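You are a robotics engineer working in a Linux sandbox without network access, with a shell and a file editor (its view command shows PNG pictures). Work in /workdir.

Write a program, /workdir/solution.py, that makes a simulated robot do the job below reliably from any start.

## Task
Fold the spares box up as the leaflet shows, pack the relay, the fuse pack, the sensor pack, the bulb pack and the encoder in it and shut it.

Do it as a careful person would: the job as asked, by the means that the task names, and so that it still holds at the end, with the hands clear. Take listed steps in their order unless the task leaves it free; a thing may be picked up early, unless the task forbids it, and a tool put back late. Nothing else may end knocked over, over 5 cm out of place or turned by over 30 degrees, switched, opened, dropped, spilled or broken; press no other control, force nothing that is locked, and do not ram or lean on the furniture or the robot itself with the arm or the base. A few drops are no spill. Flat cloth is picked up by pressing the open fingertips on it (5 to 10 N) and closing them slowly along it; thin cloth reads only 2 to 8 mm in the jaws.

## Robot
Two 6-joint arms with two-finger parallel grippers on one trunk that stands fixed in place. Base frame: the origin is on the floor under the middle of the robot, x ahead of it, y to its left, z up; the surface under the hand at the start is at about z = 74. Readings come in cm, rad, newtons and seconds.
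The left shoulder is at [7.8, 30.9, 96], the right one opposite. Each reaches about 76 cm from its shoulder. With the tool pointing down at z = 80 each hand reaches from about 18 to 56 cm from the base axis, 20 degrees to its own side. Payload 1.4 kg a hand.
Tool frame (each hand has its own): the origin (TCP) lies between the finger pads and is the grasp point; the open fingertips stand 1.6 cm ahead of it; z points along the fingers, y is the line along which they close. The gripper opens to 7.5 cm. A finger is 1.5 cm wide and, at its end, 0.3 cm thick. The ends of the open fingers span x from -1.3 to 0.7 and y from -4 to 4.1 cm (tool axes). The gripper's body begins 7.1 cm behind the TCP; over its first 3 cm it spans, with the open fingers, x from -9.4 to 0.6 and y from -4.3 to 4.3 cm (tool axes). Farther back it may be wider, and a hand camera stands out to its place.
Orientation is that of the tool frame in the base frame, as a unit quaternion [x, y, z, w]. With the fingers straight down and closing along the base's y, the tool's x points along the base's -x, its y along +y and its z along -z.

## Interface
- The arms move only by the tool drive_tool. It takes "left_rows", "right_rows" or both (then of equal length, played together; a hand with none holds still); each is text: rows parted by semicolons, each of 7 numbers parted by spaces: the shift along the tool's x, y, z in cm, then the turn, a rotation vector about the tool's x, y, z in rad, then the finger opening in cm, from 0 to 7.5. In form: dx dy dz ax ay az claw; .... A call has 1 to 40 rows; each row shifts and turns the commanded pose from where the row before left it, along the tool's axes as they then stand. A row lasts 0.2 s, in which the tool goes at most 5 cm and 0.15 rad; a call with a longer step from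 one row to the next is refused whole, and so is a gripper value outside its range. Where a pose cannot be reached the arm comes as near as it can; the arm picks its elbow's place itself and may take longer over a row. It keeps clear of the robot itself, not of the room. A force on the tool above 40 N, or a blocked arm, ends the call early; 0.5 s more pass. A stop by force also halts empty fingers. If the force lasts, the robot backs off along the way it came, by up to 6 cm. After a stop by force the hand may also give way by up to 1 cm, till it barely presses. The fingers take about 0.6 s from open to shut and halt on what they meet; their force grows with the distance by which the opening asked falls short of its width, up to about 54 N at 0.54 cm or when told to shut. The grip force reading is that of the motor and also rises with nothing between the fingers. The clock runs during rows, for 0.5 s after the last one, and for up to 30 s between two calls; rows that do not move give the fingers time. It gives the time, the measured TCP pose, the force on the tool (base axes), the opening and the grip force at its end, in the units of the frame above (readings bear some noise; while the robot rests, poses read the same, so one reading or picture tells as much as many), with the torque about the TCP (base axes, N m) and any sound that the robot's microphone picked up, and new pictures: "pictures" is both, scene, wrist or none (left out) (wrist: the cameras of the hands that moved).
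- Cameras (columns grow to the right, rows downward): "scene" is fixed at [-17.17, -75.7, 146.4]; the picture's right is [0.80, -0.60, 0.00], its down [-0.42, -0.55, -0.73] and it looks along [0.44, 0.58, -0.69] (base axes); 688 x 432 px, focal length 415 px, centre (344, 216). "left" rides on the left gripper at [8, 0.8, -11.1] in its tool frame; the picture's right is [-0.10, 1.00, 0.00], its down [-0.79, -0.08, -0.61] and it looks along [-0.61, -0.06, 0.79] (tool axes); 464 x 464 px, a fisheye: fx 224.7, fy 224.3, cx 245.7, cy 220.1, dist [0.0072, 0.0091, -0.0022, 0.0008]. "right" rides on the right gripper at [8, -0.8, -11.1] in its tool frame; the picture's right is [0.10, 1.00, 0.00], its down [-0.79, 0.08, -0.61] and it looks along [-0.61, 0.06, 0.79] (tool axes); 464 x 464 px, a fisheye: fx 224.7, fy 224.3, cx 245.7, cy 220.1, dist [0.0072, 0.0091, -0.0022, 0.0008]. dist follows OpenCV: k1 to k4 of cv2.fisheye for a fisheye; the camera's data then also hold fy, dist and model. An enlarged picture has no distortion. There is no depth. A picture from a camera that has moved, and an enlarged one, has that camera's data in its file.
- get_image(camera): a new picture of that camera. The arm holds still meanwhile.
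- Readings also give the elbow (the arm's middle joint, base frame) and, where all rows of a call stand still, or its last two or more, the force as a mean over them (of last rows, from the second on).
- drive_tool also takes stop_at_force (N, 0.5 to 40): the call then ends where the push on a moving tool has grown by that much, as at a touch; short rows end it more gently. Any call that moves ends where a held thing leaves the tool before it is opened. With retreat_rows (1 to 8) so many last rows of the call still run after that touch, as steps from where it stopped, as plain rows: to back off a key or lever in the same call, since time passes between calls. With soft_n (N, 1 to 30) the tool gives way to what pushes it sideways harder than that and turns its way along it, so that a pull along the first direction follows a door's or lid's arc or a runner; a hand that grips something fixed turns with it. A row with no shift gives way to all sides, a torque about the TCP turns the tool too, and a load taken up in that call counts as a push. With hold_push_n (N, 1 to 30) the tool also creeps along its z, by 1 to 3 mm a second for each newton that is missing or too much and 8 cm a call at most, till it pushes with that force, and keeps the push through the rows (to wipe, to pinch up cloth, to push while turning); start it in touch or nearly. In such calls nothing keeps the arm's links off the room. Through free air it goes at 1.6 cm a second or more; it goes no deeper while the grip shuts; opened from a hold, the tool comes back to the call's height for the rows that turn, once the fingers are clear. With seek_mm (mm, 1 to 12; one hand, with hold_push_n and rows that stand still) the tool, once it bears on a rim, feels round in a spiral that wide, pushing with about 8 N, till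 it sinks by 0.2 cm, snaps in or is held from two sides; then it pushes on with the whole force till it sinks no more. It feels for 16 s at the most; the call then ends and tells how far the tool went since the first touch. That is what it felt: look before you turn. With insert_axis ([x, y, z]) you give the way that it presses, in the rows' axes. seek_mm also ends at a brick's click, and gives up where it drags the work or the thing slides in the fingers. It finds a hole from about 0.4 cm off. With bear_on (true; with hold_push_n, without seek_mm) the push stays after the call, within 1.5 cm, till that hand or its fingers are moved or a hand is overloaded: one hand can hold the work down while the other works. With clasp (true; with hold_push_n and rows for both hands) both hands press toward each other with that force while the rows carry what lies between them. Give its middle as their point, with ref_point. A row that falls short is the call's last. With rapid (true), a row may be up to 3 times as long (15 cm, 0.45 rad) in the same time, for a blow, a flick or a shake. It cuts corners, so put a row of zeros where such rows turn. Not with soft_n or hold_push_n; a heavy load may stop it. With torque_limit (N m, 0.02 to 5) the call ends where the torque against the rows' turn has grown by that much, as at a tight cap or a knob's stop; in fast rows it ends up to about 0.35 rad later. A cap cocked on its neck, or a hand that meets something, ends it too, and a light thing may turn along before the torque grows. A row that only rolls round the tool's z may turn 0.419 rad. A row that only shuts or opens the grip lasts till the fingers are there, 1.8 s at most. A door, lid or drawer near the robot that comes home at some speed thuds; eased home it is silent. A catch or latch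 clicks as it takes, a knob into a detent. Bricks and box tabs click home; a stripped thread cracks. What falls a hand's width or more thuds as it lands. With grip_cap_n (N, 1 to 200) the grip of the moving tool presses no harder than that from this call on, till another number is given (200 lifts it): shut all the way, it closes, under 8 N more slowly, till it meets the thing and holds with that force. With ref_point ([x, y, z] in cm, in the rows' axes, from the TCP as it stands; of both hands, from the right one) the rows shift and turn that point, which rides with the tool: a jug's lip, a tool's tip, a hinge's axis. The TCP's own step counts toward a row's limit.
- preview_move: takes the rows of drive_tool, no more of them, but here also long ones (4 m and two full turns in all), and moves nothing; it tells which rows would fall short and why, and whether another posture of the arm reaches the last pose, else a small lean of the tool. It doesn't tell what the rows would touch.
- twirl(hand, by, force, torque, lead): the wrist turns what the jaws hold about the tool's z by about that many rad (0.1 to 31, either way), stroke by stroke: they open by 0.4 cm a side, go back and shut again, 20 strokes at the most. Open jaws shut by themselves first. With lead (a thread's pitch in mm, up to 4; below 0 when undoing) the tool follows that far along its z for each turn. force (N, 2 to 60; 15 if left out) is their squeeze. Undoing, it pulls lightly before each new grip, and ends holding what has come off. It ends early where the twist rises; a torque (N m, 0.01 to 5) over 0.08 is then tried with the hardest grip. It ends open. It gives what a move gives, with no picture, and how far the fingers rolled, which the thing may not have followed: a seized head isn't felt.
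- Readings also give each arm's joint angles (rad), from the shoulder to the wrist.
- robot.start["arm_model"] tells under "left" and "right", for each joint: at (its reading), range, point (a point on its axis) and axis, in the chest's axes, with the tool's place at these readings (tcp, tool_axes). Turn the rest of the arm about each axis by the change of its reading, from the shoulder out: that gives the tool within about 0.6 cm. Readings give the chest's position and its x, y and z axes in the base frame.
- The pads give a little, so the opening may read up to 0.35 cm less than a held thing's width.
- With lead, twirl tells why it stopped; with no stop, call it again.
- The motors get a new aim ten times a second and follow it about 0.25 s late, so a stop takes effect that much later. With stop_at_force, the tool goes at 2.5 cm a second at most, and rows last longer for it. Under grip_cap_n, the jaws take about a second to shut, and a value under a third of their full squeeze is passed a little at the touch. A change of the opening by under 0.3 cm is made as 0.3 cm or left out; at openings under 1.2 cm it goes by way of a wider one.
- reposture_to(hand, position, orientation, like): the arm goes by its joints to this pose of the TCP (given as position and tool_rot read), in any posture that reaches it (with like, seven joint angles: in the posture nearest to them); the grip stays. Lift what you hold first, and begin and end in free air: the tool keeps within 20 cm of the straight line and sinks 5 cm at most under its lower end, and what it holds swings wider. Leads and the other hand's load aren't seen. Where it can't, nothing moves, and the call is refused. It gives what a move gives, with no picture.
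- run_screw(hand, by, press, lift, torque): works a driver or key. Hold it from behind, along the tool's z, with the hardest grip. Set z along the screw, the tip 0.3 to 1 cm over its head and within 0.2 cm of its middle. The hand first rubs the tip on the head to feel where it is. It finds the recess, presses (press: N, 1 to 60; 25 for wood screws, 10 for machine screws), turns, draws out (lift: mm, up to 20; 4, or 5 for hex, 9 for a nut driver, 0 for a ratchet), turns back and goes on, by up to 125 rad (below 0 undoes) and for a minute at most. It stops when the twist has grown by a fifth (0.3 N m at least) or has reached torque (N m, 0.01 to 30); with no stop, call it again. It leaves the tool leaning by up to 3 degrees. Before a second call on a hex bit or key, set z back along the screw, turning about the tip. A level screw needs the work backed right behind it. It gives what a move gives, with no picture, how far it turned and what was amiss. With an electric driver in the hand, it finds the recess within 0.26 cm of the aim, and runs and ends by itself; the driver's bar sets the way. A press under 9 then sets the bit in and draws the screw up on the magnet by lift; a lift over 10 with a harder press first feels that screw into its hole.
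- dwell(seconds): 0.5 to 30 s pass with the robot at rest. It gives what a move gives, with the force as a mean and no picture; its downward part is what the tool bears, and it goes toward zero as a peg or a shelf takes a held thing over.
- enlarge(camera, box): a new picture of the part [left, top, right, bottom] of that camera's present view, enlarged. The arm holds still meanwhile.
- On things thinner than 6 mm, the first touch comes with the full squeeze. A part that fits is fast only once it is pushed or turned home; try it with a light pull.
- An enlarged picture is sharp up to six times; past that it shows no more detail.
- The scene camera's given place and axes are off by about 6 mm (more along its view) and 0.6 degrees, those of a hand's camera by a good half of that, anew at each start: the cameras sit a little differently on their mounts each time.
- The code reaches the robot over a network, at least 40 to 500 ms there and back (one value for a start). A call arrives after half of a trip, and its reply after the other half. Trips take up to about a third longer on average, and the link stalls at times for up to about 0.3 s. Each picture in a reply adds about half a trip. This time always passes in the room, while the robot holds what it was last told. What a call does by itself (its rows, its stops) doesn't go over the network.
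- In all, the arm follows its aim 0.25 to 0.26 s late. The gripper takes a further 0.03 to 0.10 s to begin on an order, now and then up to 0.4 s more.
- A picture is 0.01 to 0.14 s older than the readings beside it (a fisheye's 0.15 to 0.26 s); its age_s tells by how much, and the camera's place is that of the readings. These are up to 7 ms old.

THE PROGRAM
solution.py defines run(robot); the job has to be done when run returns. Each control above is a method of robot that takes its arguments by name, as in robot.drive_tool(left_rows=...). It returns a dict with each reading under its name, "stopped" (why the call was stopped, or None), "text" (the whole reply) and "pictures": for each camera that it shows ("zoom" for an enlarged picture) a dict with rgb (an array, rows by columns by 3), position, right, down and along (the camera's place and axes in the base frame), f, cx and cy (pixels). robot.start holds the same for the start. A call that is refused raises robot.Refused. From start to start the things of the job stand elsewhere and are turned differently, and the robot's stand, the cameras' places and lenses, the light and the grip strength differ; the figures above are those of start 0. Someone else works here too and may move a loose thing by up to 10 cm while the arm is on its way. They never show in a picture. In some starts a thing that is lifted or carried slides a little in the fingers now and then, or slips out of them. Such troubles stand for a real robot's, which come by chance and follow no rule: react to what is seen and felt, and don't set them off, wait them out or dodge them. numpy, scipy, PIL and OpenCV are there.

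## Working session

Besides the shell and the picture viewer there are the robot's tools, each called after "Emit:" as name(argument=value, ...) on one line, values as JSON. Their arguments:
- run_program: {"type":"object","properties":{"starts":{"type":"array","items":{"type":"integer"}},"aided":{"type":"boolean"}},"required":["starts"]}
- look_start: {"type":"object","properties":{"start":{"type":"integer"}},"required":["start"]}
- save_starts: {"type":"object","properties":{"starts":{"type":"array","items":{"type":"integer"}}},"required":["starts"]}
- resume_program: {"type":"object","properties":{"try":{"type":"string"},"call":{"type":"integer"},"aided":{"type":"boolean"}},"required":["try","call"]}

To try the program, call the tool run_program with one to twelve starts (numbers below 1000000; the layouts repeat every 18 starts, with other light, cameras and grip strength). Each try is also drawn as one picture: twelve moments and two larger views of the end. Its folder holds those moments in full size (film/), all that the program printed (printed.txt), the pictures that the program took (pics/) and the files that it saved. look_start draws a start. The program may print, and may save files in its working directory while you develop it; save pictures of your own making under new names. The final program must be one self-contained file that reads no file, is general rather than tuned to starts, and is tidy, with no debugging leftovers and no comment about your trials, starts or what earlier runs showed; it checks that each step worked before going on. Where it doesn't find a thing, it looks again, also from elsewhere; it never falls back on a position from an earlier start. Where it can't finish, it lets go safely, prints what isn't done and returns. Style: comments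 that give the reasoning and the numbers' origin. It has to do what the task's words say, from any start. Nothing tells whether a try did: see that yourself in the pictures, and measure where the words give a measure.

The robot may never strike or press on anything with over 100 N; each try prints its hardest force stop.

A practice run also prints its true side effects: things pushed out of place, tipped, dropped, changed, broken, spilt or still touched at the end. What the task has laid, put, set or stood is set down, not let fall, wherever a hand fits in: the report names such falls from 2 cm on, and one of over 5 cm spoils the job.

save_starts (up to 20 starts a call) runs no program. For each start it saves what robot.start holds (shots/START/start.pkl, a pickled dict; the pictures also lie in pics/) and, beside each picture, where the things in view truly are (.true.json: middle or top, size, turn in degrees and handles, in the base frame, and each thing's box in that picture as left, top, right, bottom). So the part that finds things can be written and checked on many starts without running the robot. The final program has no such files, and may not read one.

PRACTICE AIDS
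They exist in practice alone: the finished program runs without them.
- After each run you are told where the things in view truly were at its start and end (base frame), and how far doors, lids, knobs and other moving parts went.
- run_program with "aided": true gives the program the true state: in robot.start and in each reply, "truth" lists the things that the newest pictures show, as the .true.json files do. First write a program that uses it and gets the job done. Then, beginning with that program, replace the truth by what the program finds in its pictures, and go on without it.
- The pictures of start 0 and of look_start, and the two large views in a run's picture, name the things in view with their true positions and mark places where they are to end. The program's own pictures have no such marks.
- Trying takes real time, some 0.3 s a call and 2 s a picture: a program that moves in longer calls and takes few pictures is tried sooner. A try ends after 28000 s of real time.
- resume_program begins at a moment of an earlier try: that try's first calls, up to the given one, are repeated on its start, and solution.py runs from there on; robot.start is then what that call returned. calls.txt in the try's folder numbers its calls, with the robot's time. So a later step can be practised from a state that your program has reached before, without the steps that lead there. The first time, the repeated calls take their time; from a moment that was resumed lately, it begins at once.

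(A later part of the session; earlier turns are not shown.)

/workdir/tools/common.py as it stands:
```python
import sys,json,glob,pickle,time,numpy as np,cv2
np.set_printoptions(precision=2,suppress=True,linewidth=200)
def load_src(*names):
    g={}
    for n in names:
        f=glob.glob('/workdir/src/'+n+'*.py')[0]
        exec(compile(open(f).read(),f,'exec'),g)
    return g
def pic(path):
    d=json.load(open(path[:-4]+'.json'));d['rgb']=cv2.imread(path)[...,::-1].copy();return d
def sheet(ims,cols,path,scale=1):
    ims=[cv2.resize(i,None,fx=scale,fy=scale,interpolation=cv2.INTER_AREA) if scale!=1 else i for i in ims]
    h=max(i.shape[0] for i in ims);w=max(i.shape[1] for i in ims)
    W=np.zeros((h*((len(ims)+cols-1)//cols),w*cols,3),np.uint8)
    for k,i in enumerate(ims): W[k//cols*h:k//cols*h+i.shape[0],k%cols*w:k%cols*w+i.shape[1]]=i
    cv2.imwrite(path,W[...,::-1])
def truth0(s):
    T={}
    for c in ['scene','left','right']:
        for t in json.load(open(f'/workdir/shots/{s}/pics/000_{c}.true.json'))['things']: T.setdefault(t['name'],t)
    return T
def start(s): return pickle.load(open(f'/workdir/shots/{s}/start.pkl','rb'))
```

```bash
cd /workdir && cat src/i_plan.py
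```

```text
class Job:
    def __init__(self, robot):
        self.hands = Hands(robot)

    @property
    def box(self):
        return self.hands.box

    # ------------------------------------------------------------------------------------------------ planning
    def costs(self, ways, bases):
        """[way, place of the box]: low for a plain way with the joints far from their stops and near where they are;
        infinite if it is out of reach or would bear on air."""
        table = np.full((len(ways), len(bases)), np.inf)
        for row, way in zip(table, ways):
            arm = self.hands.arm[way.hand]
            fit = np.flatnonzero(lookup(self.hands.room.inland, apply(bases[:, None], way.stands)).min(1) > 1)
            fit = fit[arm.room(arm.solve(bases[fit] @ way.poses[1])) > 4]
            q = arm.solve(bases[fit, None] @ way.poses)
            room = arm.room(q).min(1)
            row[fit] = np.where(room > 4, way.cost + 8 / np.maximum(room, 4) + .2 * norm(q[:, 0] - self.hands.joints(way.hand)), np.inf)
        return table

    def gap(self, way, base, partner=None):
        """The least room that a way leaves. The robot keeps its aims off itself, and a push puts them some cm aside."""
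        def postures(w):
            q = self.hands.arm[w.hand].solve(base @ w.poses)
            return np.vstack([q, q + self.hands.arm[w.hand].give(q, -w.force * Z, TIP)]), np.tile(w.openings, 2)

        arm, (q, openings), count = self.hands.arm[way.hand], postures(way), len(way.poses)
        cloud = Box(base, self.box.angles).cloud(way.ignores)
        centres, radii = arm.balls(q, openings)
        gap = min((to_platform(centres) - radii).min() - 1, (np.minimum(q - arm.low, arm.high - q).min() - .02) * 20,
                  self.hands.clearance(way.hand, q[:count], way.openings, cloud[cloud[:, 2] > TABLE + .6], tips=False).min())
        if partner and gap > 0:
            others, sizes = self.hands.arm[partner.hand].balls(*postures(partner))
            gap = min(gap, (norm(centres[..., None, None, :] - others) - sizes - radii[:, None, None]).min() - 1)
        return gap

    def choose(self, ways, holders, bases, effort=0):
        """The best way, with a way for the other hand to hold the box if `holders` are given, and the box's place."""
        cost, second = self.costs(ways, bases) + effort, self.costs(holders, bases)
        other = np.array([[w.hand != h for w in holders] for h in HANDS], bool).reshape(2, -1)
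        for row, way in zip(cost, ways if holders else []):
            row += second[other[HANDS.index(way.hand)]].min(0, initial=np.inf)
        budget = 1500
        while budget > 0 and np.isfinite(cost).any():
            w, b = np.unravel_index(cost.argmin(), cost.shape)
            cost[w, b], budget = np.inf, budget - 1
            cost[w] += .05                 # so that one hopeless way, or place, doesn't use up all the tries
            cost[:, b] += .02
            if self.gap(ways[w], bases[b]) < .3:
                continue
            if not holders:
                return ways[w], None, bases[b]
            mates = np.where(other[HANDS.index(ways[w].hand)], second[:, b], np.inf)
            for k in np.argsort(mates)[:min(np.isfinite(mates).sum(), 150):3]:
                budget -= 1
                if self.gap(holders[k], bases[b], ways[w]) > .5:
                    return ways[w], holders[k], bases[b]
        return None

    def places(self):
        """Where the box can be drawn to by a standing wall: the places, the effort and the grip for each."""
        room, box = self.hands.room, self.box
        walls = [n for n in ("right side", "left side") if box[n] > 50]
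        grips = combinations(Hold, name=walls, hand=HANDS, station=[-4, 0, 4], sign=[1, -1], lean=[-25, 0, 25])
        grips = [g for g, c in zip(grips, self.costs(grips, box.base[None])) if np.isfinite(c) and self.gap(g, box.base) > .3]
        if not grips:
            return None
        steps = np.array(list(itertools.product(range(-16, 17, 2), range(-16, 17, 2), range(-48, 49, 8))), float)
        moved = lambda d: pose(turn(Z, heading(box.base) + d[:, 2]), box.base[:3, 3] + d * [1, 1, 0])
        rim = apply(inv(box.base) @ box.panels()[RIM_PANEL[::3]], RIM[::3])
        # The box keeps 1 cm from everything on its way, and its weight stays well on the table.
        least = min(1, room.gap(apply(box.base, rim)).min())
        for point in (np.zeros(3), box.cloud().mean(0) @ box.base[:3, :3] + inv(box.base)[:3, 3]):
            steps = steps[lookup(room.inland, apply(moved(steps), point)) > 4]
        for part in (1, .75, .5, .25):
            steps = steps[room.gap(apply(moved(part * steps)[:, None], rim)).min(1) >= least - (part < 1) * .5]
        cost = np.maximum(self.costs(grips, moved(steps)), self.costs(grips, moved(steps / 2))) + self.costs(grips, box.base[None])
        effort = norm(steps * [1, 1, .3]) / 10 + .2 * cost.min(0)
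        return moved(steps), effort, [grips[k] for k in cost.argmin(0)]

    def plan(self, ways, holders=lambda: [], worst=3.0):
        """A way for the step, after drawing the box to a better place if it can't be done well where it is."""
        for _ in range(3):
            found = self.choose(ways(), holders(), self.box.base[None])
            cost = self.costs(found[:1], self.box.base[None])[0, 0] if found else np.inf
            places = self.places() if cost > worst else None
            better = places and self.choose(ways(), holders(), *places[:2])
            if not better or self.costs(better[:1], better[2][None])[0, 0] > cost - 1:
                break
            self.draw(places[2][norm(places[0] - better[2]).sum(1).argmin()], better[2])
        else:
            found = self.choose(ways(), holders(), self.box.base[None])
        return found and found[:2]

    # ------------------------------------------------------------------------------------------------ looking
    def look(self, h, ranges={}, slack=1.0):
        """Corrects the box's place, and the angles of the named creases within their ranges, from the hand's picture."""
        view = self.hands.picture(h)
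        spread = np.array([20 if n in ranges else .01 if self.box[n] == 0 else 2 for n in NAMES])
        box, points, bad = refine(view, search(view, self.box, slack, ranges), .1, spread)
        good = points is not None and len(points[0]) > 25 + bad
        if good:
            self.hands.box = box
        return good

    def approach(self, way, claw):
        """Takes the hand to the first pose of its way, and looks from there."""
        hands, h = self.hands, way.hand
        goal = hands.arm[h].solve(self.box.base @ way.poses[0])
        hands.park(OTHER[h])
        far = norm(goal - hands.joints(h)) > .35
        hands.travel(h, goal, claw, grip_cap_n=200)
        if far:
            self.look(h)

    def bear(self, h, T, point, force):
        """Sets the hand down on the card before it pushes: the aim for a push lies well to one side of the spot."""
        # The force is reckoned from the motors, so friction and a fast ramp can take it to the robot's limit of 40 N.
        for share in (1, .8, .65):
            if not self.hands.follow(h, [T] * 4, push=(-np.array([2, 2, .6 * force, force])[:, None] * share * Z, point), step=1.2):
                print("    bear", self.hands.now[h + "_force"])
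                return force * share
        raise Failed("the %s hand can't bear on the card" % h)

    def draw(self, way, goal):
        """Draws the box to `goal` by one of its walls, held 0.4 cm high so that the hand can't press it on the table."""
        hands, h = self.hands, way.hand
        print("draw", way.name, h, way.station, way.sign, way.lean, goal[:2, 3], heading(goal))
        self.approach(way, 5)
        base = self.box.base
        hands.settle(h, base @ way.poses[1])
        hands.follow(h, base @ blend(way.poses[1], way.poses[2], [.3, .6, 1, 1]), [3.5, 2, 0, 0], still=2)
        if .1 < hands.opening(h) < .6:
            hands.follow(h, raised(blend(base, goal, np.linspace(0, 1, 7)) @ way.poses[2], .4), step=1.5)
            hands.settle(h, goal @ way.poses[2])
            base = hands.pose(h) @ inv(way.poses[2])
        self.tell(way, "drawn")
        hands.box = flat_on_table(Box(base, self.box.angles))
        hands.follow(h, self.box.base @ way.poses[[2, 1, 0]], [1.5, 5, 5], step=2.5)
        self.look(h, slack=3)

    def hold_down(self, way, holder, claw):
        """Brings both hands to their places, and pins the box with 22 N."""
        hands = self.hands
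        for w, c in ((holder, 0), (way, claw)):
            hands.travel(w.hand, hands.arm[w.hand].solve(self.box.base @ w.poses[0]), c, grip_cap_n=200)
        hands.settle(holder.hand, self.box.base @ raised(holder.poses[1], 1), within=.5)
        self.bear(holder.hand, self.box.base @ raised(holder.poses[1], -.5), TIP, holder.force)
        self.look(way.hand)

    def let_go(self, holder):
        self.hands.follow(holder.hand, self.box.base @ holder.poses[::-1], step=3)

    def swing_ear(self, name):
        hands = self.hands
        found = self.plan(lambda: combinations(Swing, name, hand=HANDS, sign=[1, -1], lean=[8, 16, 24]))
        if not found:
            raise Failed("no way to reach the " + name)
        way, h = found[0], found[0].hand
        print(name, h, way.sign, way.lean)
        self.approach(way, OPEN)
        base = self.box.base
        hands.settle(h, base @ way.at(-10, 4.5), within=.2)
        hands.settle(h, base @ way.at(-10, 1), within=.2)
        self.bear(h, base @ way.at(-10, -.5), way.finger(-10), 28)
        for a in ([0, 22, 45], [60, 75, 90], [100, 112], [124, 135], [150]):
            a = np.array(a)
            hands.follow(h, base @ way.at(a, -.5), way.opening(a), (-28 * Z, way.finger(a)), step=1.5, still=1, grip_cap_n=20, pictures="both")
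            M = inv(base) @ hands.pose(h)
            print("   ", a[-1], apply(M, TIP - way.sign * hands.opening(h) / 2 * Y) - way.stands[0], "%.2f %.0f" % (hands.opening(h), hands.now[h + "_gripper_force"]),
                  np.degrees(rotvec(M[:3, :3] @ way.at(a[-1], 0)[:3, :3].T)), end="")
            hands.robot.say()
        a = np.array([135, 112, 90, 65, 45])
        hands.follow(h, base @ way.at(a, -.5), way.opening(a), (-15 * Z, way.finger(a)), step=2.5, grip_cap_n=200)
        hands.follow(h, base @ way.at(np.array([45, 45]), [2, 7]))
        self.look(h, {name: (0, 90), way.wall: (55, 90)})

    # ------------------------------------------------------------------------------------------------ folding
    def pin(self, way, tilt, opening, claw=None, force=28, **options):
        """Tilts and closes the hand while its inner finger pins the card where it is."""
        tilt, opening = np.broadcast_arrays(np.atleast_1d(tilt), opening)
        # With both tips down the push is shared; it passes to the inner one as the outer one rises.
        point = way.finger(opening, np.interp(tilt, [-2, 3], [-.6, -1]))
        return self.hands.follow(way.hand, self.box.base @ way.at(tilt, opening, -way.inset, -.4), opening if claw is None else claw,
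                                 (-force * Z, point), step=1.2, **options)

    def fold_once(self, way):
        hands, h, L, d, angle = self.hands, way.hand, way.length, way.inset, way.angle
        self.approach(way, OPEN)
        hands.settle(h, self.box.base @ way.at(-2, OPEN, -d, 1), within=.15)
        level = -2 if angle < 10 else 0
        self.bear(h, self.box.base @ way.at(level, OPEN, -d, -.4), way.finger(OPEN, -.6), 28)
        self.tell(way, "down %.2f" % d)
        if angle < SLIDES:
            touch = d + L * cos(angle)
            self.pin(way, level, touch + .1, still=1)
            self.pin(way, level, touch, touch - 1, still=3, grip_cap_n=CAP)
            self.tell(way, "squeeze %.2f" % touch)
            d = np.clip(hands.opening(h) + .1 - L * cos(angle), d - .6, d + .6)
            a = np.arange(angle + 4, 100, 4)
            x, z, up = L * cos(a) + d, L * sin(a) - .15, L * sin(angle) - .15
            opening = np.sqrt(x * x + z * z - up * up)
            tilt = atan(z, x) - atan(up, opening)
            keep = (tilt < way.tilt) & (a < 75)
            tilt, opening = tilt[keep], opening[keep]
            stopped = self.pin(way, tilt, opening, opening - .9, pictures="wrist")
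            self.tell(way, "lift %.0f tilt %.0f op %.2f" % (a[keep][-1], tilt[-1], opening[-1]))
        else:
            reach = min(3, (d * sin(way.tilt) - .1) / sin(140 - way.tilt))
            a = np.linspace(80, 150, 9)
            r = np.interp(a, [80, 130], [1, reach])
            x, z = r * cos(a) + .3 * sin(a) + d, r * sin(a) - .3 * cos(a) - .15
            level = np.arange(OPEN, d + .9, -.5)
            tilt, opening = np.minimum(np.r_[0 * level, atan(z, x)], way.tilt), np.r_[level, np.maximum(np.hypot(x, z), 1.3)]
            stopped = self.pin(way, tilt, opening, grip_cap_n=15, still=1, pictures="wrist")
            self.tell(way, "swept tilt %.0f op %.1f r %.1f" % (tilt[-1], opening[-1], reach))
        # Open with a light hold on the card, and draw back along the fingers.
        M = inv(self.box.base @ way.frame) @ hands.pose(h)
        tilt = atan(M[0, 2], -M[2, 2])
        if stopped:
            hands.grip(h, OPEN)
        else:
            self.pin(way, tilt, np.linspace(hands.opening(h), OPEN, 4)[1:], force=10, grip_cap_n=200)
        out = self.box.base @ way.at(tilt, OPEN, -way.inset, .15) @ pose(p=-3 * Z)
        hover = self.box.base @ way.at([tilt / 2, -2], OPEN, -way.inset, [7, 7.5])
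        hands.follow(h, [out, *hover], OPEN)
        self.look(h, {"top": (0, 50), "inner": (0, 50)} if way.name == "inner" else {way.name: (0, 85)}, 3 if stopped else 1.5)

    def fold(self, name, enough):
        stations = [19, 21, 23, 25] if "wing" in name else [-5, -2.5, 0, 2.5, 5]
        for _ in range(8):
            if self.box[name] + (name == "inner") * self.box["top"] >= enough:
                return True
            found = self.plan(lambda: combinations(Fold, self.box, name, hand=HANDS, station=stations, sign=[1, -1],
                                                   lean=[-30, -15, 0, 15, 30], tilt=[42, 35, 28]))
            if not found:
                return False
            way = found[0]
            print(name, way.hand, way.station, way.sign, way.lean, way.tilt, 'inset %.2f' % way.inset)
            self.fold_once(way)
        raise Failed("the %s doesn't stay up" % name)

    # ------------------------------------------------------------------------------------------------ the front
    def strive(self, h, poses, claws, force, extra, tries=1, **options):
        """Goes through the poses against a spring that is expected to need `force`. What the joints still lag by is
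        added to the aim's `extra` lead, which is returned."""
        hands, arm = self.hands, self.hands.arm[h]
        q = arm.solve(poses)
        lead = hands.bias[h] + arm.give(q, force, TIP)
        for _ in range(tries):
            if hands.play(h, q, claws, lead + extra, step=1.5, **options):
                raise Failed("the %s hand was stopped" % h)
            lag = apply(poses[-1], TIP) - apply(hands.pose(h), TIP)
            F = np.linalg.lstsq(arm.levers(q[-1], TIP), (lead[-1] + extra) * 100 * arm.STIFFNESS, rcond=None)[0]
            print("    lag", lag @ self.box.base[:3, :3], "F", F @ self.box.base[:3, :3], "op %.2f g%.0f" % (hands.opening(h), hands.now[h + "_gripper_force"]), end="")
            hands.robot.say()
            extra = np.clip(extra + q[-1] - hands.joints(h), *np.outer([-1, 1], [.06] * 3 + [.2] * 3))
            if norm(lag) < .3:
                break
            q, lead, claws = q[-1:], lead[-1:], np.ravel(claws)[-1]
        return extra

    def roll(self):
        hands = self.hands
        spots = [(x, y) for x in (-3, 0, 3) for y in (2, 5, 10.5)]
        found = self.plan(lambda: combinations(Roll, hand=["left"], station=[-2, 0, 2], sign=[1, -1], lean=[-30, -15, 0, 15, 30], tilt=[-45, -38]),
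                          lambda: combinations(Press, hands, 2 * Y, hand=["right"], spot=spots, **SLANTS))
        if not found:
            raise Failed("no way to reach the front wall")
        way, holder = found
        h = way.hand
        print("roll", way.station, way.sign, way.lean, way.tilt, holder.stands, holder.cost)
        self.hold_down(way, holder, OPEN)
        base = self.box.base
        inward, outer = base[:3, 1], way.finger(OPEN, 1)
        if self.box["front"] < 20:
            hands.settle(h, base @ way.at(way.tilt, OPEN, 7, .5, 1), within=.2)
            hands.follow(h, base @ way.at(way.tilt, OPEN, [6.5, 5.5, 5], -.2, 1), push=(np.array([0, 2, 5])[:, None] * inward - Z, outer), step=1)
            hands.follow(h, base @ way.under(np.array([10, 22, 35, 50, 65]), 5), push=(5 * inward, outer), step=1, still=1, pictures="both")
            self.tell(way, "lifted")
            hands.follow(h, base @ way.at(way.tilt, OPEN, [6.5, 8.5], [5, 7], 1))
            self.look(h, {"front": (0, 55)})
        angle = self.box["front"]
        hands.settle(h, base @ way.at(way.tilt, OPEN, 4 + 3.5 * cos(angle), 1, 1), within=.2)
        hands.settle(h, base @ way.under(angle - 18), within=.2, tries=1)
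        self.tell(way, "under")
        extra = np.zeros(6)
        for a, F in (([angle, 60], 2), ([75, 90], 5)):
            a = np.array(a)
            extra = self.strive(h, base @ way.under(a), OPEN, F * inward, extra, 1 + 2 * (F > 3), pictures="both")
        for bends in ([55, 70], [80, 90], [100, 110], [120, 130], [140, 150], [160, 170], [180]):
            poses, claws = way.over(np.array(bends))
            extra = self.strive(h, base @ poses, claws, 5 * inward - 3 * Z, extra, 2, pictures="both")
        hands.grip(h, 0)
        self.tell(way, "pinched")
        hands.follow(h, base @ poses, 0, pictures="both")
        self.tell(way, "eased")
        hands.follow(h, base @ poses, 3, still=2)
        hands.follow(h, raised(base @ poses, 8))
        hands.box = self.box.bent({n: 90 for n in ("front", "top", "inner", "right side", "left side", "right front ear", "left front ear")})
        self.let_go(holder)
        self.look(h)


SLIDES, CAP = 27, 12
```

```bash
cd /workdir && cat src/d_see.py src/e_room.py src/g_survey.py
```

```text
# ---------------------------------------------------------------------------------------------------- pictures
def camera_pose(picture):
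    u, _, v = np.linalg.svd(np.column_stack([picture["right"], picture["down"], picture["along"]]))
    return pose(u @ v, picture["position"])


def sample(image, px):
    px = np.asarray(px, np.float32)
    rows = px.reshape(-1, px.shape[-2], 2)
    return cv2.remap(image, rows[..., 0], rows[..., 1], cv2.INTER_LINEAR).reshape(px.shape[:-1] + image.shape[2:])


def warmth(rgb):
    """About +0.10 on card, -0.14 on the blue table and 0 on grey; the 60 keeps grain in the dark from counting."""
    return (rgb[..., 0] - rgb[..., 2]) / (rgb.sum(-1) + 60)


class View:
    """A picture with its camera, and with what its colours say about card and table."""

    def __init__(self, picture, T=None):
        self.T = camera_pose(picture) if T is None else T
        self.focal = np.array([picture["f"], picture.get("fy", picture["f"])])
        self.centre = np.array([picture["cx"], picture["cy"]]) - .5
        self.lens = [*picture["dist"][::-1], 1] if picture.get("model") == "fisheye" else None
        rgb = cv2.GaussianBlur(np.asarray(picture["rgb"], np.float32), (0, 0), .7)
        table = warmth(rgb) < -.1
        if table.sum() > 1000:                       # the table's blue serves as the white balance
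            rgb *= np.float32([78, 104, 133]) / np.median(rgb[table], 0)
        self.rgb, self.warm, self.light = rgb, warmth(rgb), rgb.mean(-1)
        card = np.clip((self.warm - .03) / .03, 0, 1) * (self.warm < .22) * (self.light < 225)
        blue = np.clip((-self.warm - .05) / .04, 0, 1)
        # Dark grey may be a finger or an arm in front of the card, so it says nothing; light grey is floor or leaflet.
        self.evidence = card - np.maximum(blue, .5 * (self.warm < .02) * (self.light > 115))
        # A cut edge shows its flutes as a dark line on the card.
        closed = cv2.morphologyEx(self.light, cv2.MORPH_CLOSE, np.ones((9, 9), np.uint8))
        amid = cv2.blur(card.astype(np.float32), (11, 11)) > .7
        self.line = cv2.GaussianBlur(np.clip(1 - self.light / (closed + 1), 0, .5) * amid, (0, 0), 1.3)

    def hide(self, centres, radii):
        """Blanks out what these balls cover, so that an arm's white links aren't taken for anything else."""
        mask = np.zeros(self.light.shape, np.uint8)
        for centre, px, radius in zip(apply(inv(self.T), centres), self.pixel(centres), radii):
            if centre[2] > radius:
                cv2.circle(mask, tuple(px.astype(int)), int(self.focal[0] * radius / (norm(centre) if self.lens else centre[2])), 1, -1)
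        for layer in (self.light, self.evidence, self.warm, self.line):
            layer[mask > 0] = 0
        return self

    def pixel(self, points, T=None):
        d = apply(inv(self.T if T is None else T), points)
        if self.lens is None:
            return self.centre + self.focal * d[..., :2] / np.maximum(d[..., 2:], 1e-2)
        r = norm(d[..., :2])[..., None] + 1e-9
        angle = np.arctan2(r, d[..., 2:])
        return self.centre + self.focal * d[..., :2] / r * angle * np.polyval(self.lens, angle ** 2)

    def ray(self, px):
        m = (np.asarray(px, float) - self.centre) / self.focal
        depth = np.ones_like(m[..., :1])
        if self.lens is not None:
            angle = r = norm(m)[..., None] + 1e-9
            for _ in range(5):
                angle = r / np.polyval(self.lens, angle ** 2)
            m, depth = m / r * np.sin(angle), np.cos(angle)
        return rotate(self.T, unit(np.concatenate([m, depth], -1)))

    def edges(self, box):
        """The box's edges as they should show: those against the background, and cut edges against its own card."""
        T = box.panels()[RIM_PANEL]
        p, out, up = apply(T, RIM), rotate(T, RIM_NORMAL), T[:, :3, 2]
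        eye = self.T[:3, 3]
        facing = (unit(eye - p) * out).sum(1)
        px = self.pixel(p)
        along = self.pixel(p + .05 * np.cross(up, out)) - px
        n = unit(np.c_[along[:, 1], -along[:, 0]] + 1e-9)
        n *= np.sign(((self.pixel(p + .05 * out) - px) * n).sum(1) + 1e-9)[:, None]
        # Of the card's two faces, the one that reaches farther out in the picture makes the outline.
        face = np.sign(((self.pixel(p + .05 * up) - px) * n).sum(1)) * CARD / 2
        outer = self.pixel(p + face[:, None] * up)
        far = box.hit(eye, unit(p - eye))
        far[RIM_PANEL, np.arange(len(p))] = np.inf
        shown = (far.min(0) > norm(p - eye) - .5) & (sample(self.light, px) > 8)
        clear = np.all([np.isinf(box.hit(eye, self.ray(outer + k * n), .1)).all(0) for k in (3.5, 7)], 0)
        line = shown & ~clear & RIM_CUT & (facing > .25) & (apply(inv(box.base), p)[:, 2] > 1)
        index = np.flatnonzero(shown & clear | line)
        flat = RIM[index] + (face * ~line)[index, None] * Z
        return index, flat, n[index], line[index], norm(along)[index] * .6 / .05

    def agreement(self, box, lines=False):
        """Card-coloured pixels inside the box's outline less the table-coloured ones, and dark lines at its cut edges."""
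        px = self.pixel(apply(box.panels()[RIM_PANEL], RIM))
        mask = np.zeros(self.light.shape, np.uint8)
        for k in range(len(NAMES)):
            cv2.fillPoly(mask, [np.clip(px[RIM_PANEL == k] * 8, -4e4, 4e4).astype(np.int32)], 1, shift=3)
        score = self.evidence[mask > 0].sum()
        if lines:
            index, _, _, line, length = self.edges(box)
            # A cut edge darkens the line picture by about 0.2, bare card by 0.02; it weighs as a band 5 pixels wide.
            score += 25 * ((sample(self.line, px[index]) - .06) * length)[line].sum() if len(index) else 0
        return score

    def match(self, box, reach):
        """For each expected edge point, the pixel of the likeliest real edge within `reach` pixels across it."""
        index, flat, n, line, _ = self.edges(box)
        if len(index) < 10:
            return index[:0], flat[:0], n[:0], n[:0], 0
        px = self.pixel(apply(box.panels()[RIM_PANEL[index]], flat))
        steps = np.arange(-reach - 3, reach + 3.01, .5)
        path = px[:, None] + steps[:, None] * n[:, None]
        warm, evidence, dark = sample(self.warm, path), sample(self.evidence, path), sample(self.line, path)
        border = (warm[:, 4:-8] - warm[:, 8:-4]) * (evidence[:, :-12] > .3) * (evidence[:, 12:] < -.3)
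        strength = np.where(line[:, None], dark[:, 6:-6] - .04, border) * np.exp(-.3 * (steps[6:-6] / reach) ** 2)
        best = strength.argmax(1)
        rows, mid = np.arange(len(best)), np.clip(best, 1, strength.shape[1] - 2)
        before, peak, after = (strength[rows, mid + k] for k in (-1, 0, 1))
        offset = steps[6:-6][best] + .5 * np.clip(.5 * (before - after) / np.minimum(before - 2 * peak + after, -1e-6), -.5, .5)
        found = (peak > .04) & (best == mid)
        # An outline point counts as refuted where the picture shows only card, or only table, on both sides of it.
        inner, outer = evidence[:, len(steps) // 2 - 6], evidence[:, len(steps) // 2 + 6]
        refuted = ~line & ~found & ((inner < -.5) | (outer > .5))
        return index[found], flat[found], n[found], (px + offset[:, None] * n)[found], refuted.sum()


def search(view, box, slack, ranges):
    """Coarse fit: shift the box by up to about `slack` cm and swing the named creases through their ranges."""
    for step in (slack / 2, slack / 4, slack / 8):
        for _ in range(12 if step > .1 else 0):
            tries = [box] + [box.moved(*(s * step * e * [1, 1, 3])) for e in np.eye(3) for s in (1, -1)]
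            best = max(tries, key=view.agreement)
            if best is box:
                break
            box = best
        for name, (low, high) in ranges.items():
            box = max([box] + [box.bent({name: a}) for a in np.arange(low, high + 1, 3)], key=lambda b: view.agreement(b, True))
        ranges = {name: (max(low, box[name] - 12), min(high, box[name] + 12)) for name, (low, high) in ranges.items()}
    return box


def refine(view, box, lift, spread, reaches=(10, 6, 4, 3)):
    """Fine fit to the edges. `lift` (cm) and `spread` (degrees, for each crease) say how far the box may seem to be
    off the table and its creases off their known angles. Returns the box, the edge points that agree with it and
    the number that don't."""
    known = box.angles
    weight = 1 / np.r_[5, 5, lift, lift * 2, lift * 2, 15, spread[1:]] ** 2
    for reach in reaches:
        index, flat, n, seen, refuted = view.match(box, reach)
        if len(index) < 15:
            return box, None, refuted
        for _ in range(3):
            T = box.panels()
            p = apply(T[RIM_PANEL[index]], flat)
            miss = ((view.pixel(p) - seen) * n).sum(1)
            slope = np.stack([((view.pixel(p + .01 * e) - seen) * n).sum(1) - miss for e in np.eye(3)], 1) / .01
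            axes = np.vstack([np.eye(3), rotate(T, AXIS)[1:]])
            pivots = np.vstack([np.tile(T[0, :3, 3], (3, 1)), apply(T, PIVOT)[1:]])
            swings = (np.cross(axes, p[:, None] - pivots) * slope[:, None]).sum(-1) * np.radians(1)
            J = np.c_[slope, swings * np.vstack([np.ones((3, len(p))), CARRIES[1:, RIM_PANEL[index]]]).T]
            # Neighbouring points share their errors, so each counts as good to 2 pixels only.
            w = .25 / (1 + (3 * miss / reach) ** 2) ** 2
            off = np.r_[0, 0, T[0, 2, 3] - TABLE - CARD / 2, np.degrees([-T[0, 1, 2], T[0, 0, 2]]), 0, (box.angles - known)[1:]]
            x = -np.linalg.solve(J.T @ (J * w[:, None]) + np.diag(weight), J.T @ (w * miss) + weight * off)
            box = Box(pose(spin(np.radians(x[3:6])) @ T[0, :3, :3], T[0, :3, 3] + x[:3]), box.angles + np.r_[0, x[6:]])
    good = abs(miss) < 1.5
    return box, (index[good], flat[good], n[good], seen[good]), refuted + (~good).sum()


# The table is mapped in cells of 0.5 cm, over all that the arms can reach.
CELL, CORNER = 0.5, np.array([-10.0, -90.0])
GRID = np.stack([*np.meshgrid(*(c + CELL * np.arange(n) for c, n in zip(CORNER, (220, 320))), indexing="ij"),
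                 np.full((220, 320), TABLE)], -1)


def lookup(field, points):
    cell = np.clip(np.round((points[..., :2] - CORNER) / CELL).astype(int), 0, np.array(field.shape) - 1)
    return field[cell[..., 0], cell[..., 1]]


def find_blank(views):
    """The flat blank: where its shape covers the most card and the least table, tried every cm and 4 degrees."""
    seen = sum(sample(v.evidence, v.pixel(GRID[::2, ::2])) for v in views).astype(np.float32)
    best = -np.inf
    for yaw in range(0, 360, 4):
        shape = np.zeros((73, 73), np.float32)
        for corners in OUTLINE:
            cv2.fillPoly(shape, [((corners @ turn(Z, yaw)[:2, :2].T + 36)[:, ::-1] * 8).astype(np.int32)], 1, shift=3)
        # Card just outside the outline speaks against a place, too.
        score = cv2.filter2D(seen, -1, 2 * shape - cv2.dilate(shape, np.ones((5, 5))), borderType=cv2.BORDER_CONSTANT)
        cell = np.unravel_index(score.argmax(), score.shape)
        if score[cell] > best:
            best, box = score[cell], Box(pose(turn(Z, yaw), GRID[::2, ::2][cell] + CARD / 2 * Z))
    return box, best


# ---------------------------------------------------------------------------------------------------- the room
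def to_platform(points):
    """Distance to the plate that carries the arms (up to x = 15.5, z from 78 to 88.5), less the 1 cm that the robot
    itself keeps from it."""
    return np.hypot(np.maximum(points[..., 0] - 15.5, 0), np.maximum(abs(points[..., 2] - 83.25) - 5.25, 0)) - 1


class Room:
    """What stands on the table. Only a cell that has shown the table's blue, or lay under the blank, counts as free."""

    def __init__(self, views, blank):
        blue, white, seen = (np.zeros(GRID.shape[:2]) for _ in range(3))
        for v in views:
            px = v.pixel(GRID)
            # Far off, a pixel covers more than a cell, and small errors of the camera's angle count for much.
            valid = (sample(v.light, px) > 8) & (norm(GRID - v.T[:3, 3]) < (65 if v.lens else 200))
            warm = sample(v.warm, px)
            blue += valid * (warm < -.07) * (warm > -.24) * (1 if v.lens else .6)
            white += valid * (abs(warm) < .05) * (sample(v.light, px) > 140)
            seen += valid
        under = np.max([_inside(k, apply(inv(blank.base), GRID)) for k in range(len(NAMES))], 0) > -.7
        bare = ndimage.binary_opening(blue > np.minimum(1.5, .5 * seen), np.ones((3, 3)))
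        patch, _ = ndimage.label(bare | under)
        bare &= patch == lookup(patch, blank.base[:3, 3])
        top = np.zeros(bare.shape, np.uint8)
        cv2.fillPoly(top, [cv2.boxPoints(cv2.minAreaRect(np.argwhere(bare)[:, ::-1])).round().astype(np.int32)], 1)
        self.inland = CELL * (ndimage.distance_transform_edt(top) - ndimage.distance_transform_edt(1 - top))
        self.things = ndimage.binary_opening((self.inland > 1.5) & ~bare & ~under, np.ones((2, 2)))
        # The leaflets are the only tall things: white from most sides, and far wider than any label.
        tall = ndimage.binary_opening(self.things & (white > .4 * seen), np.ones((7, 7)))
        tall = ndimage.binary_dilation(tall, iterations=8, mask=self.things)
        self.to_tall = CELL * ndimage.distance_transform_edt(~tall)
        self.update([])

    def update(self, items):
        """Things that are no items are taken to be 5 cm high (memory modules in their tray, the heat sink)."""
        self.to_things = CELL * ndimage.distance_transform_edt(~self.things)
        self.items = items

    def gap(self, points):
        """Distance from points to the nearest thing on the table, or to the robot's own platform."""
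        gaps = [to_platform(points), lookup(self.to_tall, points),
                np.hypot(lookup(self.to_things, points), np.maximum(points[..., 2] - TABLE - 5, 0))]
        gaps += [norm(np.maximum(abs(apply(inv(item.T), points)) - item.size / 2, 0)) for item in self.items]
        return np.min(gaps, 0)


# ---------------------------------------------------------------------------------------------------- the survey
STIFF = np.full(len(NAMES), .01)       # a spread for creases that are known to be flat


def calibrate(arms, blank, shots):
    """Fits both arms' calibrations and the flat blank's place to the edge points of all shots (hand, joints, view,
    points). Returns the blank and how many pixels each shot's points miss it by."""
    def misses(x):
        arms["left"].cal, arms["right"].cal = x[:48].reshape(2, 24) * Arm.SPREAD
        base = blank.moved(*x[48:]).base
        return [((view.pixel(apply(base, flat), arms[h].camera(q)) - seen) * n).sum(1) for h, q, view, (_, flat, n, seen) in shots]

    # As in refine(), a point counts as good to 2 pixels. The blank may shift by some 2 cm against the scene's picture.
    x = least_squares(lambda x: np.r_[np.concatenate(misses(x)) / 2, x[:48], x[48:] / [2, 2, 4]],
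                      np.r_[arms["left"].cal / Arm.SPREAD, arms["right"].cal / Arm.SPREAD, 0, 0, 0], max_nfev=6).x
    rest = [np.sqrt(np.mean(m ** 2)) for m in misses(x)]
    for h, q, view, _ in shots:
        view.T = arms[h].camera(q)
    return blank.moved(*x[48:]), rest


def flat_on_table(box):
    return Box(pose(turn(Z, heading(box.base)), [*box.base[:2, 3], TABLE + CARD / 2]), box.angles)


def survey(hands):
    """Finds the blank, and uses it as a chart on which each arm learns where its hand truly is: the motors' readings
    are off by up to 6 degrees. The same pictures then give the map of the table. Returns those pictures."""
    first = [hands.view(camera) for camera in ("scene", *HANDS)]
    blank, score = find_blank(first)
    if score < 300:
        raise Failed("the blank is not in sight")
    hands.box = flat_on_table(refine(first[0], search(first[0], blank, 3, {}), 1, STIFF)[0])
    hands.room = Room(first[:1], hands.box)
    shots = []
    for h in ("right", "left"):
        hands.park(OTHER[h])
        places, share = hands.viewpoints(h, apply(hands.box.base, RIM[::10] * (1, 1 if h == "right" else .6, 1)) +
                                         (h == "left") * 10 * Y, 24, 45, 8000)
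        places = places[share > .8]
        if len(places) < 8:
            raise Failed("the %s hand can't get a view of the blank" % h)
        # Eight postures as unlike each other as can be, visited in the order of the hand's roll.
        chosen = [places[0]]
        for _ in range(7):
            chosen.append(places[norm((places[:, None] - chosen) * [2, 2, 2, 1.5, 1.5, 1]).min(1).argmax()])
        for q in sorted(chosen, key=lambda q: q[5]):
            hands.travel(h, q)
            view = hands.picture(h)
            _, points, bad = refine(view, search(view, hands.box, 4, {}), 3, STIFF, (20, 12, 8, 5, 3))
            if points and len(points[0]) > 60 + bad:
                shots.append((h, hands.joints(h), view, points))
                hands.box, rest = calibrate(hands.arm, hands.box, shots)
                hands.room = Room(first[:1] + [shot[2] for shot in shots], hands.box)
                continue
            if True:
                print(h, "bad", points and len(points[0]), bad)
    return [shot[2] for shot in shots]
```

```bash
cd /workdir && cat dev2/hooks.py dev2/x2.py dev2/x3.py dev2/x4.py; cat tools/log.sh; cat tools/sh.py; ls runs; ls runs/032_start17 runs/032_start17/pics | head -60
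```

```text
# ======================================================================== development hooks
import re, pickle, glob, os, time, traceback
np.set_printoptions(precision=2, suppress=True, linewidth=220)
import builtins
_LOG=open('log.txt','w',buffering=1)
def print(*a,**k): builtins.print(*a,**k,file=_LOG)
SHORT={'front wall':'front','wall top':'top','inner wall':'inner','back wall':'back','lid flap':'flap','left lid wing':'left wing','right lid wing':'right wing'}
ABBR=lambda n:n.replace('right ','R').replace('left ','L').replace('front ear','fe').replace('back ear','be')
class Spy:
    """counts the calls, keeps the truth"""
    def __init__(s, robot):
        s._r=robot; s.start=robot.start; s.Refused=robot.Refused; s.n=0; s.truth={}; s.fresh={}; s.t=0; s.note(robot.start)
    def note(s, r):
        s.t=r.get('time_s',s.t)
        if r.get('truth'):
            s.fresh={t['name']:t for t in r['truth']}; s.truth.update(s.fresh)
        for l in r.get('text','').split('\n'):
            if l and not re.match(r'(left_|right_|(left|right) joints allow|stops so far|time_s|chest|picture|truth|stopped)',l): print('   [%d] %s'%(s.n,l[:170]))
        if r.get('stopped'): print('   [%d] STOP %s'%(s.n,r['stopped'][:170]))
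    def __getattr__(s, k):
        f=getattr(s._r,k)
        def g(**kw):
            r=f(**kw); s.n+=1; s.note(r); return r
        return g
    def angles(s, fresh=True):
        return {SHORT.get(n[11:],n[11:]):t['now'] for n,t in (s.fresh if fresh else s.truth).items() if n.startswith('spares box ') and 'now' in t}
    def base(s):
        t=s.truth.get('spares box'); return t and (*t['centre'],t['yaw'],t['tilt'])
    def say(s, tag=''):
        print('  T[%d %.0fs] %s'%(s.n,s.t,tag), s.base(), ' '.join('%s=%.0f'%(ABBR(n),a) for n,a in s.angles().items() if abs(a)>.7))
def save(job, tag):
    H=job if isinstance(job,Hands) else job.hands
    spy=H.robot; H.robot=None
    def plain(o):
        if isinstance(o,(Hands,Arm,Room,Box)) or type(o).__name__ in('Job','Item'): return ('#obj',type(o).__name__,plain(o.__dict__))
        if isinstance(o,View): return None
        if isinstance(o,dict): return {k:plain(v) for k,v in o.items() if k not in('pictures','truth')}
        if isinstance(o,list): return [plain(v) for v in o]
        return o
    pickle.dump((spy.n,spy.t,tag,H.now['left_joint angles'],H.now['right_joint angles'],spy.truth,plain(job)),open('ck_%d_%s.pkl'%(spy.n,tag.replace(' ','_')),'wb'))
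    H.robot=spy; print('CK',spy.n,tag,'%.0fs'%spy.t)
def build(o):
    if isinstance(o,tuple) and len(o)==3 and isinstance(o[0],str) and o[0]=='#obj':
        x=object.__new__(globals()[o[1]]); x.__dict__.update(build(o[2])); return x
    if isinstance(o,dict): return {k:build(v) for k,v in o.items()}
    if isinstance(o,list): return [build(v) for v in o]
    return o
def restore(spy):
    st=spy.start; best=None
    for f in sorted(glob.glob('/workdir/runs/*/ck_*.pkl'),reverse=True)[:600]:
        c=pickle.load(open(f,'rb'))
        d=abs(c[1]-st['time_s'])*.01+norm(np.array(c[3])-st['left_joint angles'])+norm(np.array(c[4])-st['right_joint angles'])
        if best is None or d<best[0]: best=(d,f,c)
    d,f,c=best; print('restored',f,'%.3f'%d)
    job=build(c[6]); H=job if isinstance(job,Hands) else job.hands
    H.__dict__.setdefault('adrift',set())
    H.robot=spy; H.now.update(st); spy.n=c[0]; spy.truth={**c[5],**spy.truth}
    return job,c[2]
def room_picture(r,box,name):
    im=np.zeros(GRID.shape,np.uint8);im[r.inland>0]=(160,90,60);im[r.things]=(0,200,0);im[r.to_tall==0]=(255,255,255)
    c=np.clip(np.round((box.cloud()[:,:2]-CORNER)/CELL).astype(int),0,[219,319]);im[c[:,0],c[:,1]]=(0,200,255)
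    cv2.imwrite(name,im[::-1,::-1])
def _tell(s,way,tag):
    H=s.hands;h=way.hand;spy=H.robot;op=H.opening(h)
    M=inv(s.box.base@way.frame)@H.pose(h)
    print('     %s: in'%tag,apply(M,way.finger(op,-1)),'out',apply(M,way.finger(op,1)),'tilt %.1f op %.2f g%.0f'%(atan(M[0,2],-M[2,2]),op,H.now[h+'_gripper_force']),'F',np.round(H.now[h+'_force']).astype(int),end='')
    if spy.lastpic==spy.n: spy.say()
    else: print()
Job.tell=_tell
_note=Spy.note
def note(s,r):
    _note(s,r)
    if r.get('pictures'): s.lastpic=s.n
Spy.note=note
_look=Job.look
def look(s,h,ranges={},slack=1.0,**kw):
    before=s.box;spy=s.hands.robot;t0=time.process_time()
    ok=_look(s,h,ranges,slack,**kw);H=s.hands;b=s.box;t=spy.angles(False)
    pickle.dump(dict(pic=dict(H.now['pictures'][h]),T=H.arm[h].camera(H.joints(h)),base=before.base,angles=before.angles,ranges=ranges,slack=slack,truth=t,fresh=spy.angles(),tbase=spy.base(),after=(b.base,b.angles)),open('look_%03d.pkl'%spy.n,'wb'))
    D=inv(before.base)@b.base
    print('  look[%d %.0fs]'%(spy.n,spy.t),h[0],'ok' if ok else 'BAD','d',D[:3,3],'%.1f'%heading(D),'at',b.base[:2,3].round(1),'%.0f'%heading(b.base),'true',spy.base(),' '.join('%s=%.0f/%s'%(ABBR(n),b[n],'%.0f'%t[n]+('' if n in spy.angles() else '?') if n in t else '?') for n in NAMES if abs(b[n])>1 or abs(t.get(n,0))>1),'cpu%.1f'%(time.process_time()-t0))
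    if getattr(spy,'cheat',False): H.box=b.bent({n:a for n,a in spy.angles().items() if n in ranges})
    return ok
Job.look=look
def begin(robot):
    spy=Spy(robot)
    if robot.start['time_s']>0:
        job,tag=restore(spy)
        if isinstance(job,Hands):
            H=job;job=object.__new__(Job);job.hands=H
        return job,tag
    job=Job(spy);survey(job.hands);save(job,'survey');return job,'survey'

def run(robot):
    job,tag=begin(robot);job.hands.robot.cheat=True
    try:
        job.hands.park('left')
        for name in ('right side','left side','right side'):
            if not job.fold(name,70): print('NO WAY',name)
        save(job,'sides')
        for name in ('right back ear','left back ear','left front ear','right front ear'):
            for k in range(2):
                if job.box[name]<68: job.swing_ear(name)
        save(job,'ears')
        job.fold('inner',55)
        save(job,'inner')
    except Exception: print(traceback.format_exc()[-900:])

def run(robot):
    job,tag=begin(robot);job.hands.robot.cheat=True
    try:
        job.hands.box=job.box.bent(job.hands.robot.angles(False))
        if tag=='ears':
            print(job.fold('inner',65))
            save(job,'inner')
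        job.roll()
        save(job,'front')
    except Exception: print(traceback.format_exc()[-900:])

def run(robot):
    job,tag=begin(robot);job.hands.robot.cheat=True
    self=job;hands=job.hands;spy=hands.robot
    try:
        job.hands.box=job.box.bent(job.hands.robot.angles(False))
        spots = [(0,5)]
        way,holder = self.plan(lambda: combinations(Roll, hand=["left"], station=[-2, 0, 2], sign=[1, -1], lean=[-30, -15, 0, 15, 30], tilt=[-45, -38]),
                          lambda: combinations(Press, hands, 2 * Y, hand=["right"], spot=spots, **SLANTS))
        h=way.hand
        self.hold_down(way, holder, OPEN)
        base = self.box.base
        inward, outer = base[:3, 1], way.finger(OPEN, 1)
        angle = self.box["front"]
        hands.settle(h, base @ way.at(way.tilt, OPEN, 4 + 3.5 * cos(angle), 1, 1), within=.2)
        hands.settle(h, base @ way.under(angle - 18), within=.2, tries=1)
        hands.follow(h,base@way.under(np.array([50,60,70,80,90,90])),push=(4*inward+3*Z,outer),step=1.2,pictures='both')
        self.tell(way,'up')
        save(job,'up')
        hands.follow(h,base@way.at(-42,5.2,-3.8,6.8),5.2,push=(4*inward,outer),step=1.2,still=2,pictures='both')
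        self.tell(way,'closed')
        for F,z,tilt,op in((5,6,-35,5),(10,5.5,-28,4.6),(15,5,-22,4.4),(20,4.5,-20,4.3),(24,4,-20,4.3),(24,3,-15,4.2),(24,2,-10,4.1)):
            hands.follow(h,base@way.at(tilt,op,-3.9,z),op,push=(2*inward-F*Z,way.finger(op,-1)),step=1,still=1,pictures='both')
            self.tell(way,'press %d'%F)
    except Exception: print(traceback.format_exc()[-900:])
#!/bin/bash
cut -c1-${2:-230} /workdir/runs/$1/log.txt | sed 's/  */ /g; s/, 74\.[0-9],/,/; s/ [LR][fb]e=-*[01]\/-*[01]?*//g; s/ [LR][fb]e=-*[01]\b//g; s/ cpu[0-9.]*//'
from common import *
import os
d='/workdir/runs/'+sys.argv[1];ims=[]
for a in sys.argv[3:]:
    f=(glob.glob(f'{d}/pics/{int(a):03d}_*.png') if a.isdigit() else glob.glob(f'{d}/{a}*'))
    for g in sorted(f):
        im=cv2.imread(g)[...,::-1].copy();cv2.putText(im,os.path.basename(g)[:14],(3,15),0,.5,(255,255,0),1);ims.append(im)
sheet(ims,int(sys.argv[2]),'/workdir/pics/a.png')
002_start9
003_start6
004_start17
004_start6
005_start6
006_start6
007_start6
008_start6
009_start6
010_start6
011_start6
012_start6
013_start6
014_start6
015_start6
016_start6
017_start14
017_start17
017_start4
017_start6
018_start17
019_start17
020_start17
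021_start17
022_start17
023_start17
024_start17
025_start17
026_start17
027_start17
028_start17
029_start17
030_start17
031_start17
032_start17
runs/032_start17:
calls.txt
ck_293_up.pkl
film
film.png
log.txt
look_287.pkl
pics
printed.txt
solution.py

runs/032_start17/pics:
335_left.json
335_left.png
341_left.json
341_left.png
347_left.json
347_left.png
347_scene.json
347_scene.png
348_left.json
348_left.png
348_scene.json
348_scene.png
349_left.json
349_left.png
349_scene.json
349_scene.png
350_left.json
350_left.png
350_scene.json
350_scene.png
351_left.json
351_left.png
351_scene.json
351_scene.png
352_left.json
352_left.png
352_scene.json
352_scene.png
353_left.json
353_left.png
353_scene.json
353_scene.png
354_left.json
354_left.png
354_scene.json
354_scene.png
355_left.json
355_left.png
355_scene.json
355_scene.png
```

View /workdir/start0/pics/000_scene.png

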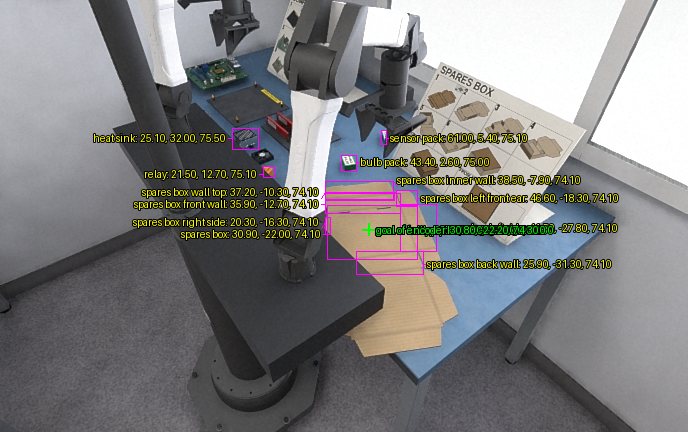

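```bash
cd /workdir && tools/log.sh 032_start17 | sed 's/ [LR]be=[0-9\/?]*//g'; cat runs/032_start17/printed.txt | head -60; cd tools; python3 sh.py 032_start17 3 347 349 352 355
```

```text
restored /workdir/runs/031_start17/ck_282_front.pkl 0.000
 bear [-1.0, -1.7, 27.6]
 look[287 543s] l ok d [-0.02 0.02 -0.01] 0.0 at [ 36.9 -14.3] 163 true (37.6, -14.5, 164.0, 0) front=54/54 top=11/11 inner=66/66 Rside=73/73 Rfe=76/76 Lside=71/70 Lfe=74/74
 up: in [-5.45 0.33 8.09] out [-0.22 0.42 2.7 ] tilt -45.9 op 7.51 g0 F [-2 6 -4] T[293 550s] (37.6, -14.5, 164.0, 0) inner=57 top=8 front=86 Rfe=96 Lfe=98 Rside=68 Lside=66
CK 293 up 550s
 closed: in [-4.45 0.33 6.99] out [-0.68 0.4 3.39] tilt -43.7 op 5.22 g1 F [-3 6 0] T[294 552s] (37.6, -14.5, 164.0, 0) top=7 inner=54 front=95 Rfe=107 Lfe=109 Rside=69 Lside=67
 press 5: in [-4.47 0.29 5.99] out [-0.51 0.28 3.13] tilt -35.7 op 4.88 g0 F [-4 4 6] T[295 554s] (37.6, -14.5, 164.0, 0) top=9 inner=60 front=96 Rfe=112 Lfe=115 Rside=72 Lside=70
 press 10: in [-4.56 0.28 5.66] out [-0.53 0.22 3.4 ] tilt -29.3 op 4.62 g2 F [-4 6 10] T[296 556s] (37.6, -14.5, 164.0, 0) top=10 inner=62 front=97 Rfe=115 Lfe=117 Rside=73 Lside=71
 press 15: in [-4.54 0.32 5.26] out [-0.5 0.29 3.52] tilt -23.4 op 4.40 g2 F [-3 6 17] T[297 558s] (37.6, -14.5, 164.0, 0) inner=63 top=12 front=97 Rfe=116 Lfe=118 Rside=74 Lside=72
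 press 20: in [-4.54 0.34 4.92] out [-0.44 0.32 3.31] tilt -21.5 op 4.40 g3 F [ 0 3 21] T[298 559s] (37.6, -14.5, 164.0, 0) inner=63 top=15 front=96 Rfe=118 Lfe=120 Rside=75 Lside=74
 press 24: in [-4.42 0.47 4.53] out [-0.31 0.45 2.97] tilt -20.8 op 4.40 g4 F [ 0 3 26] T[299 561s] (37.6, -14.5, 164.0, 0) inner=65 top=16 front=96 Rfe=120 Lfe=122 Rside=76 Lside=75
 press 24: in [-4.45 0.56 4.26] out [-0.4 0.54 2.96] tilt -17.8 op 4.25 g9 F [-2 6 28] T[300 562s] (37.6, -14.5, 164.0, 0) inner=69 top=15 front=96 Rfe=120 Lfe=122 Rside=77 Lside=76
 [301] STOP stopped in row 3 (left hand): the arm was blocked (hand on something outside); the commanded pose is now the measured one
 press 24: in [-4.62 0.58 5.42] out [-0.62 0.59 4.34] tilt -15.1 op 4.14 g0 F [1 2 4] T[301 564s] (37.3, -14.6, 164.0, 0) inner=72 top=14 front=92 Rfe=112 Lfe=117 Rside=77 Lside=76
```

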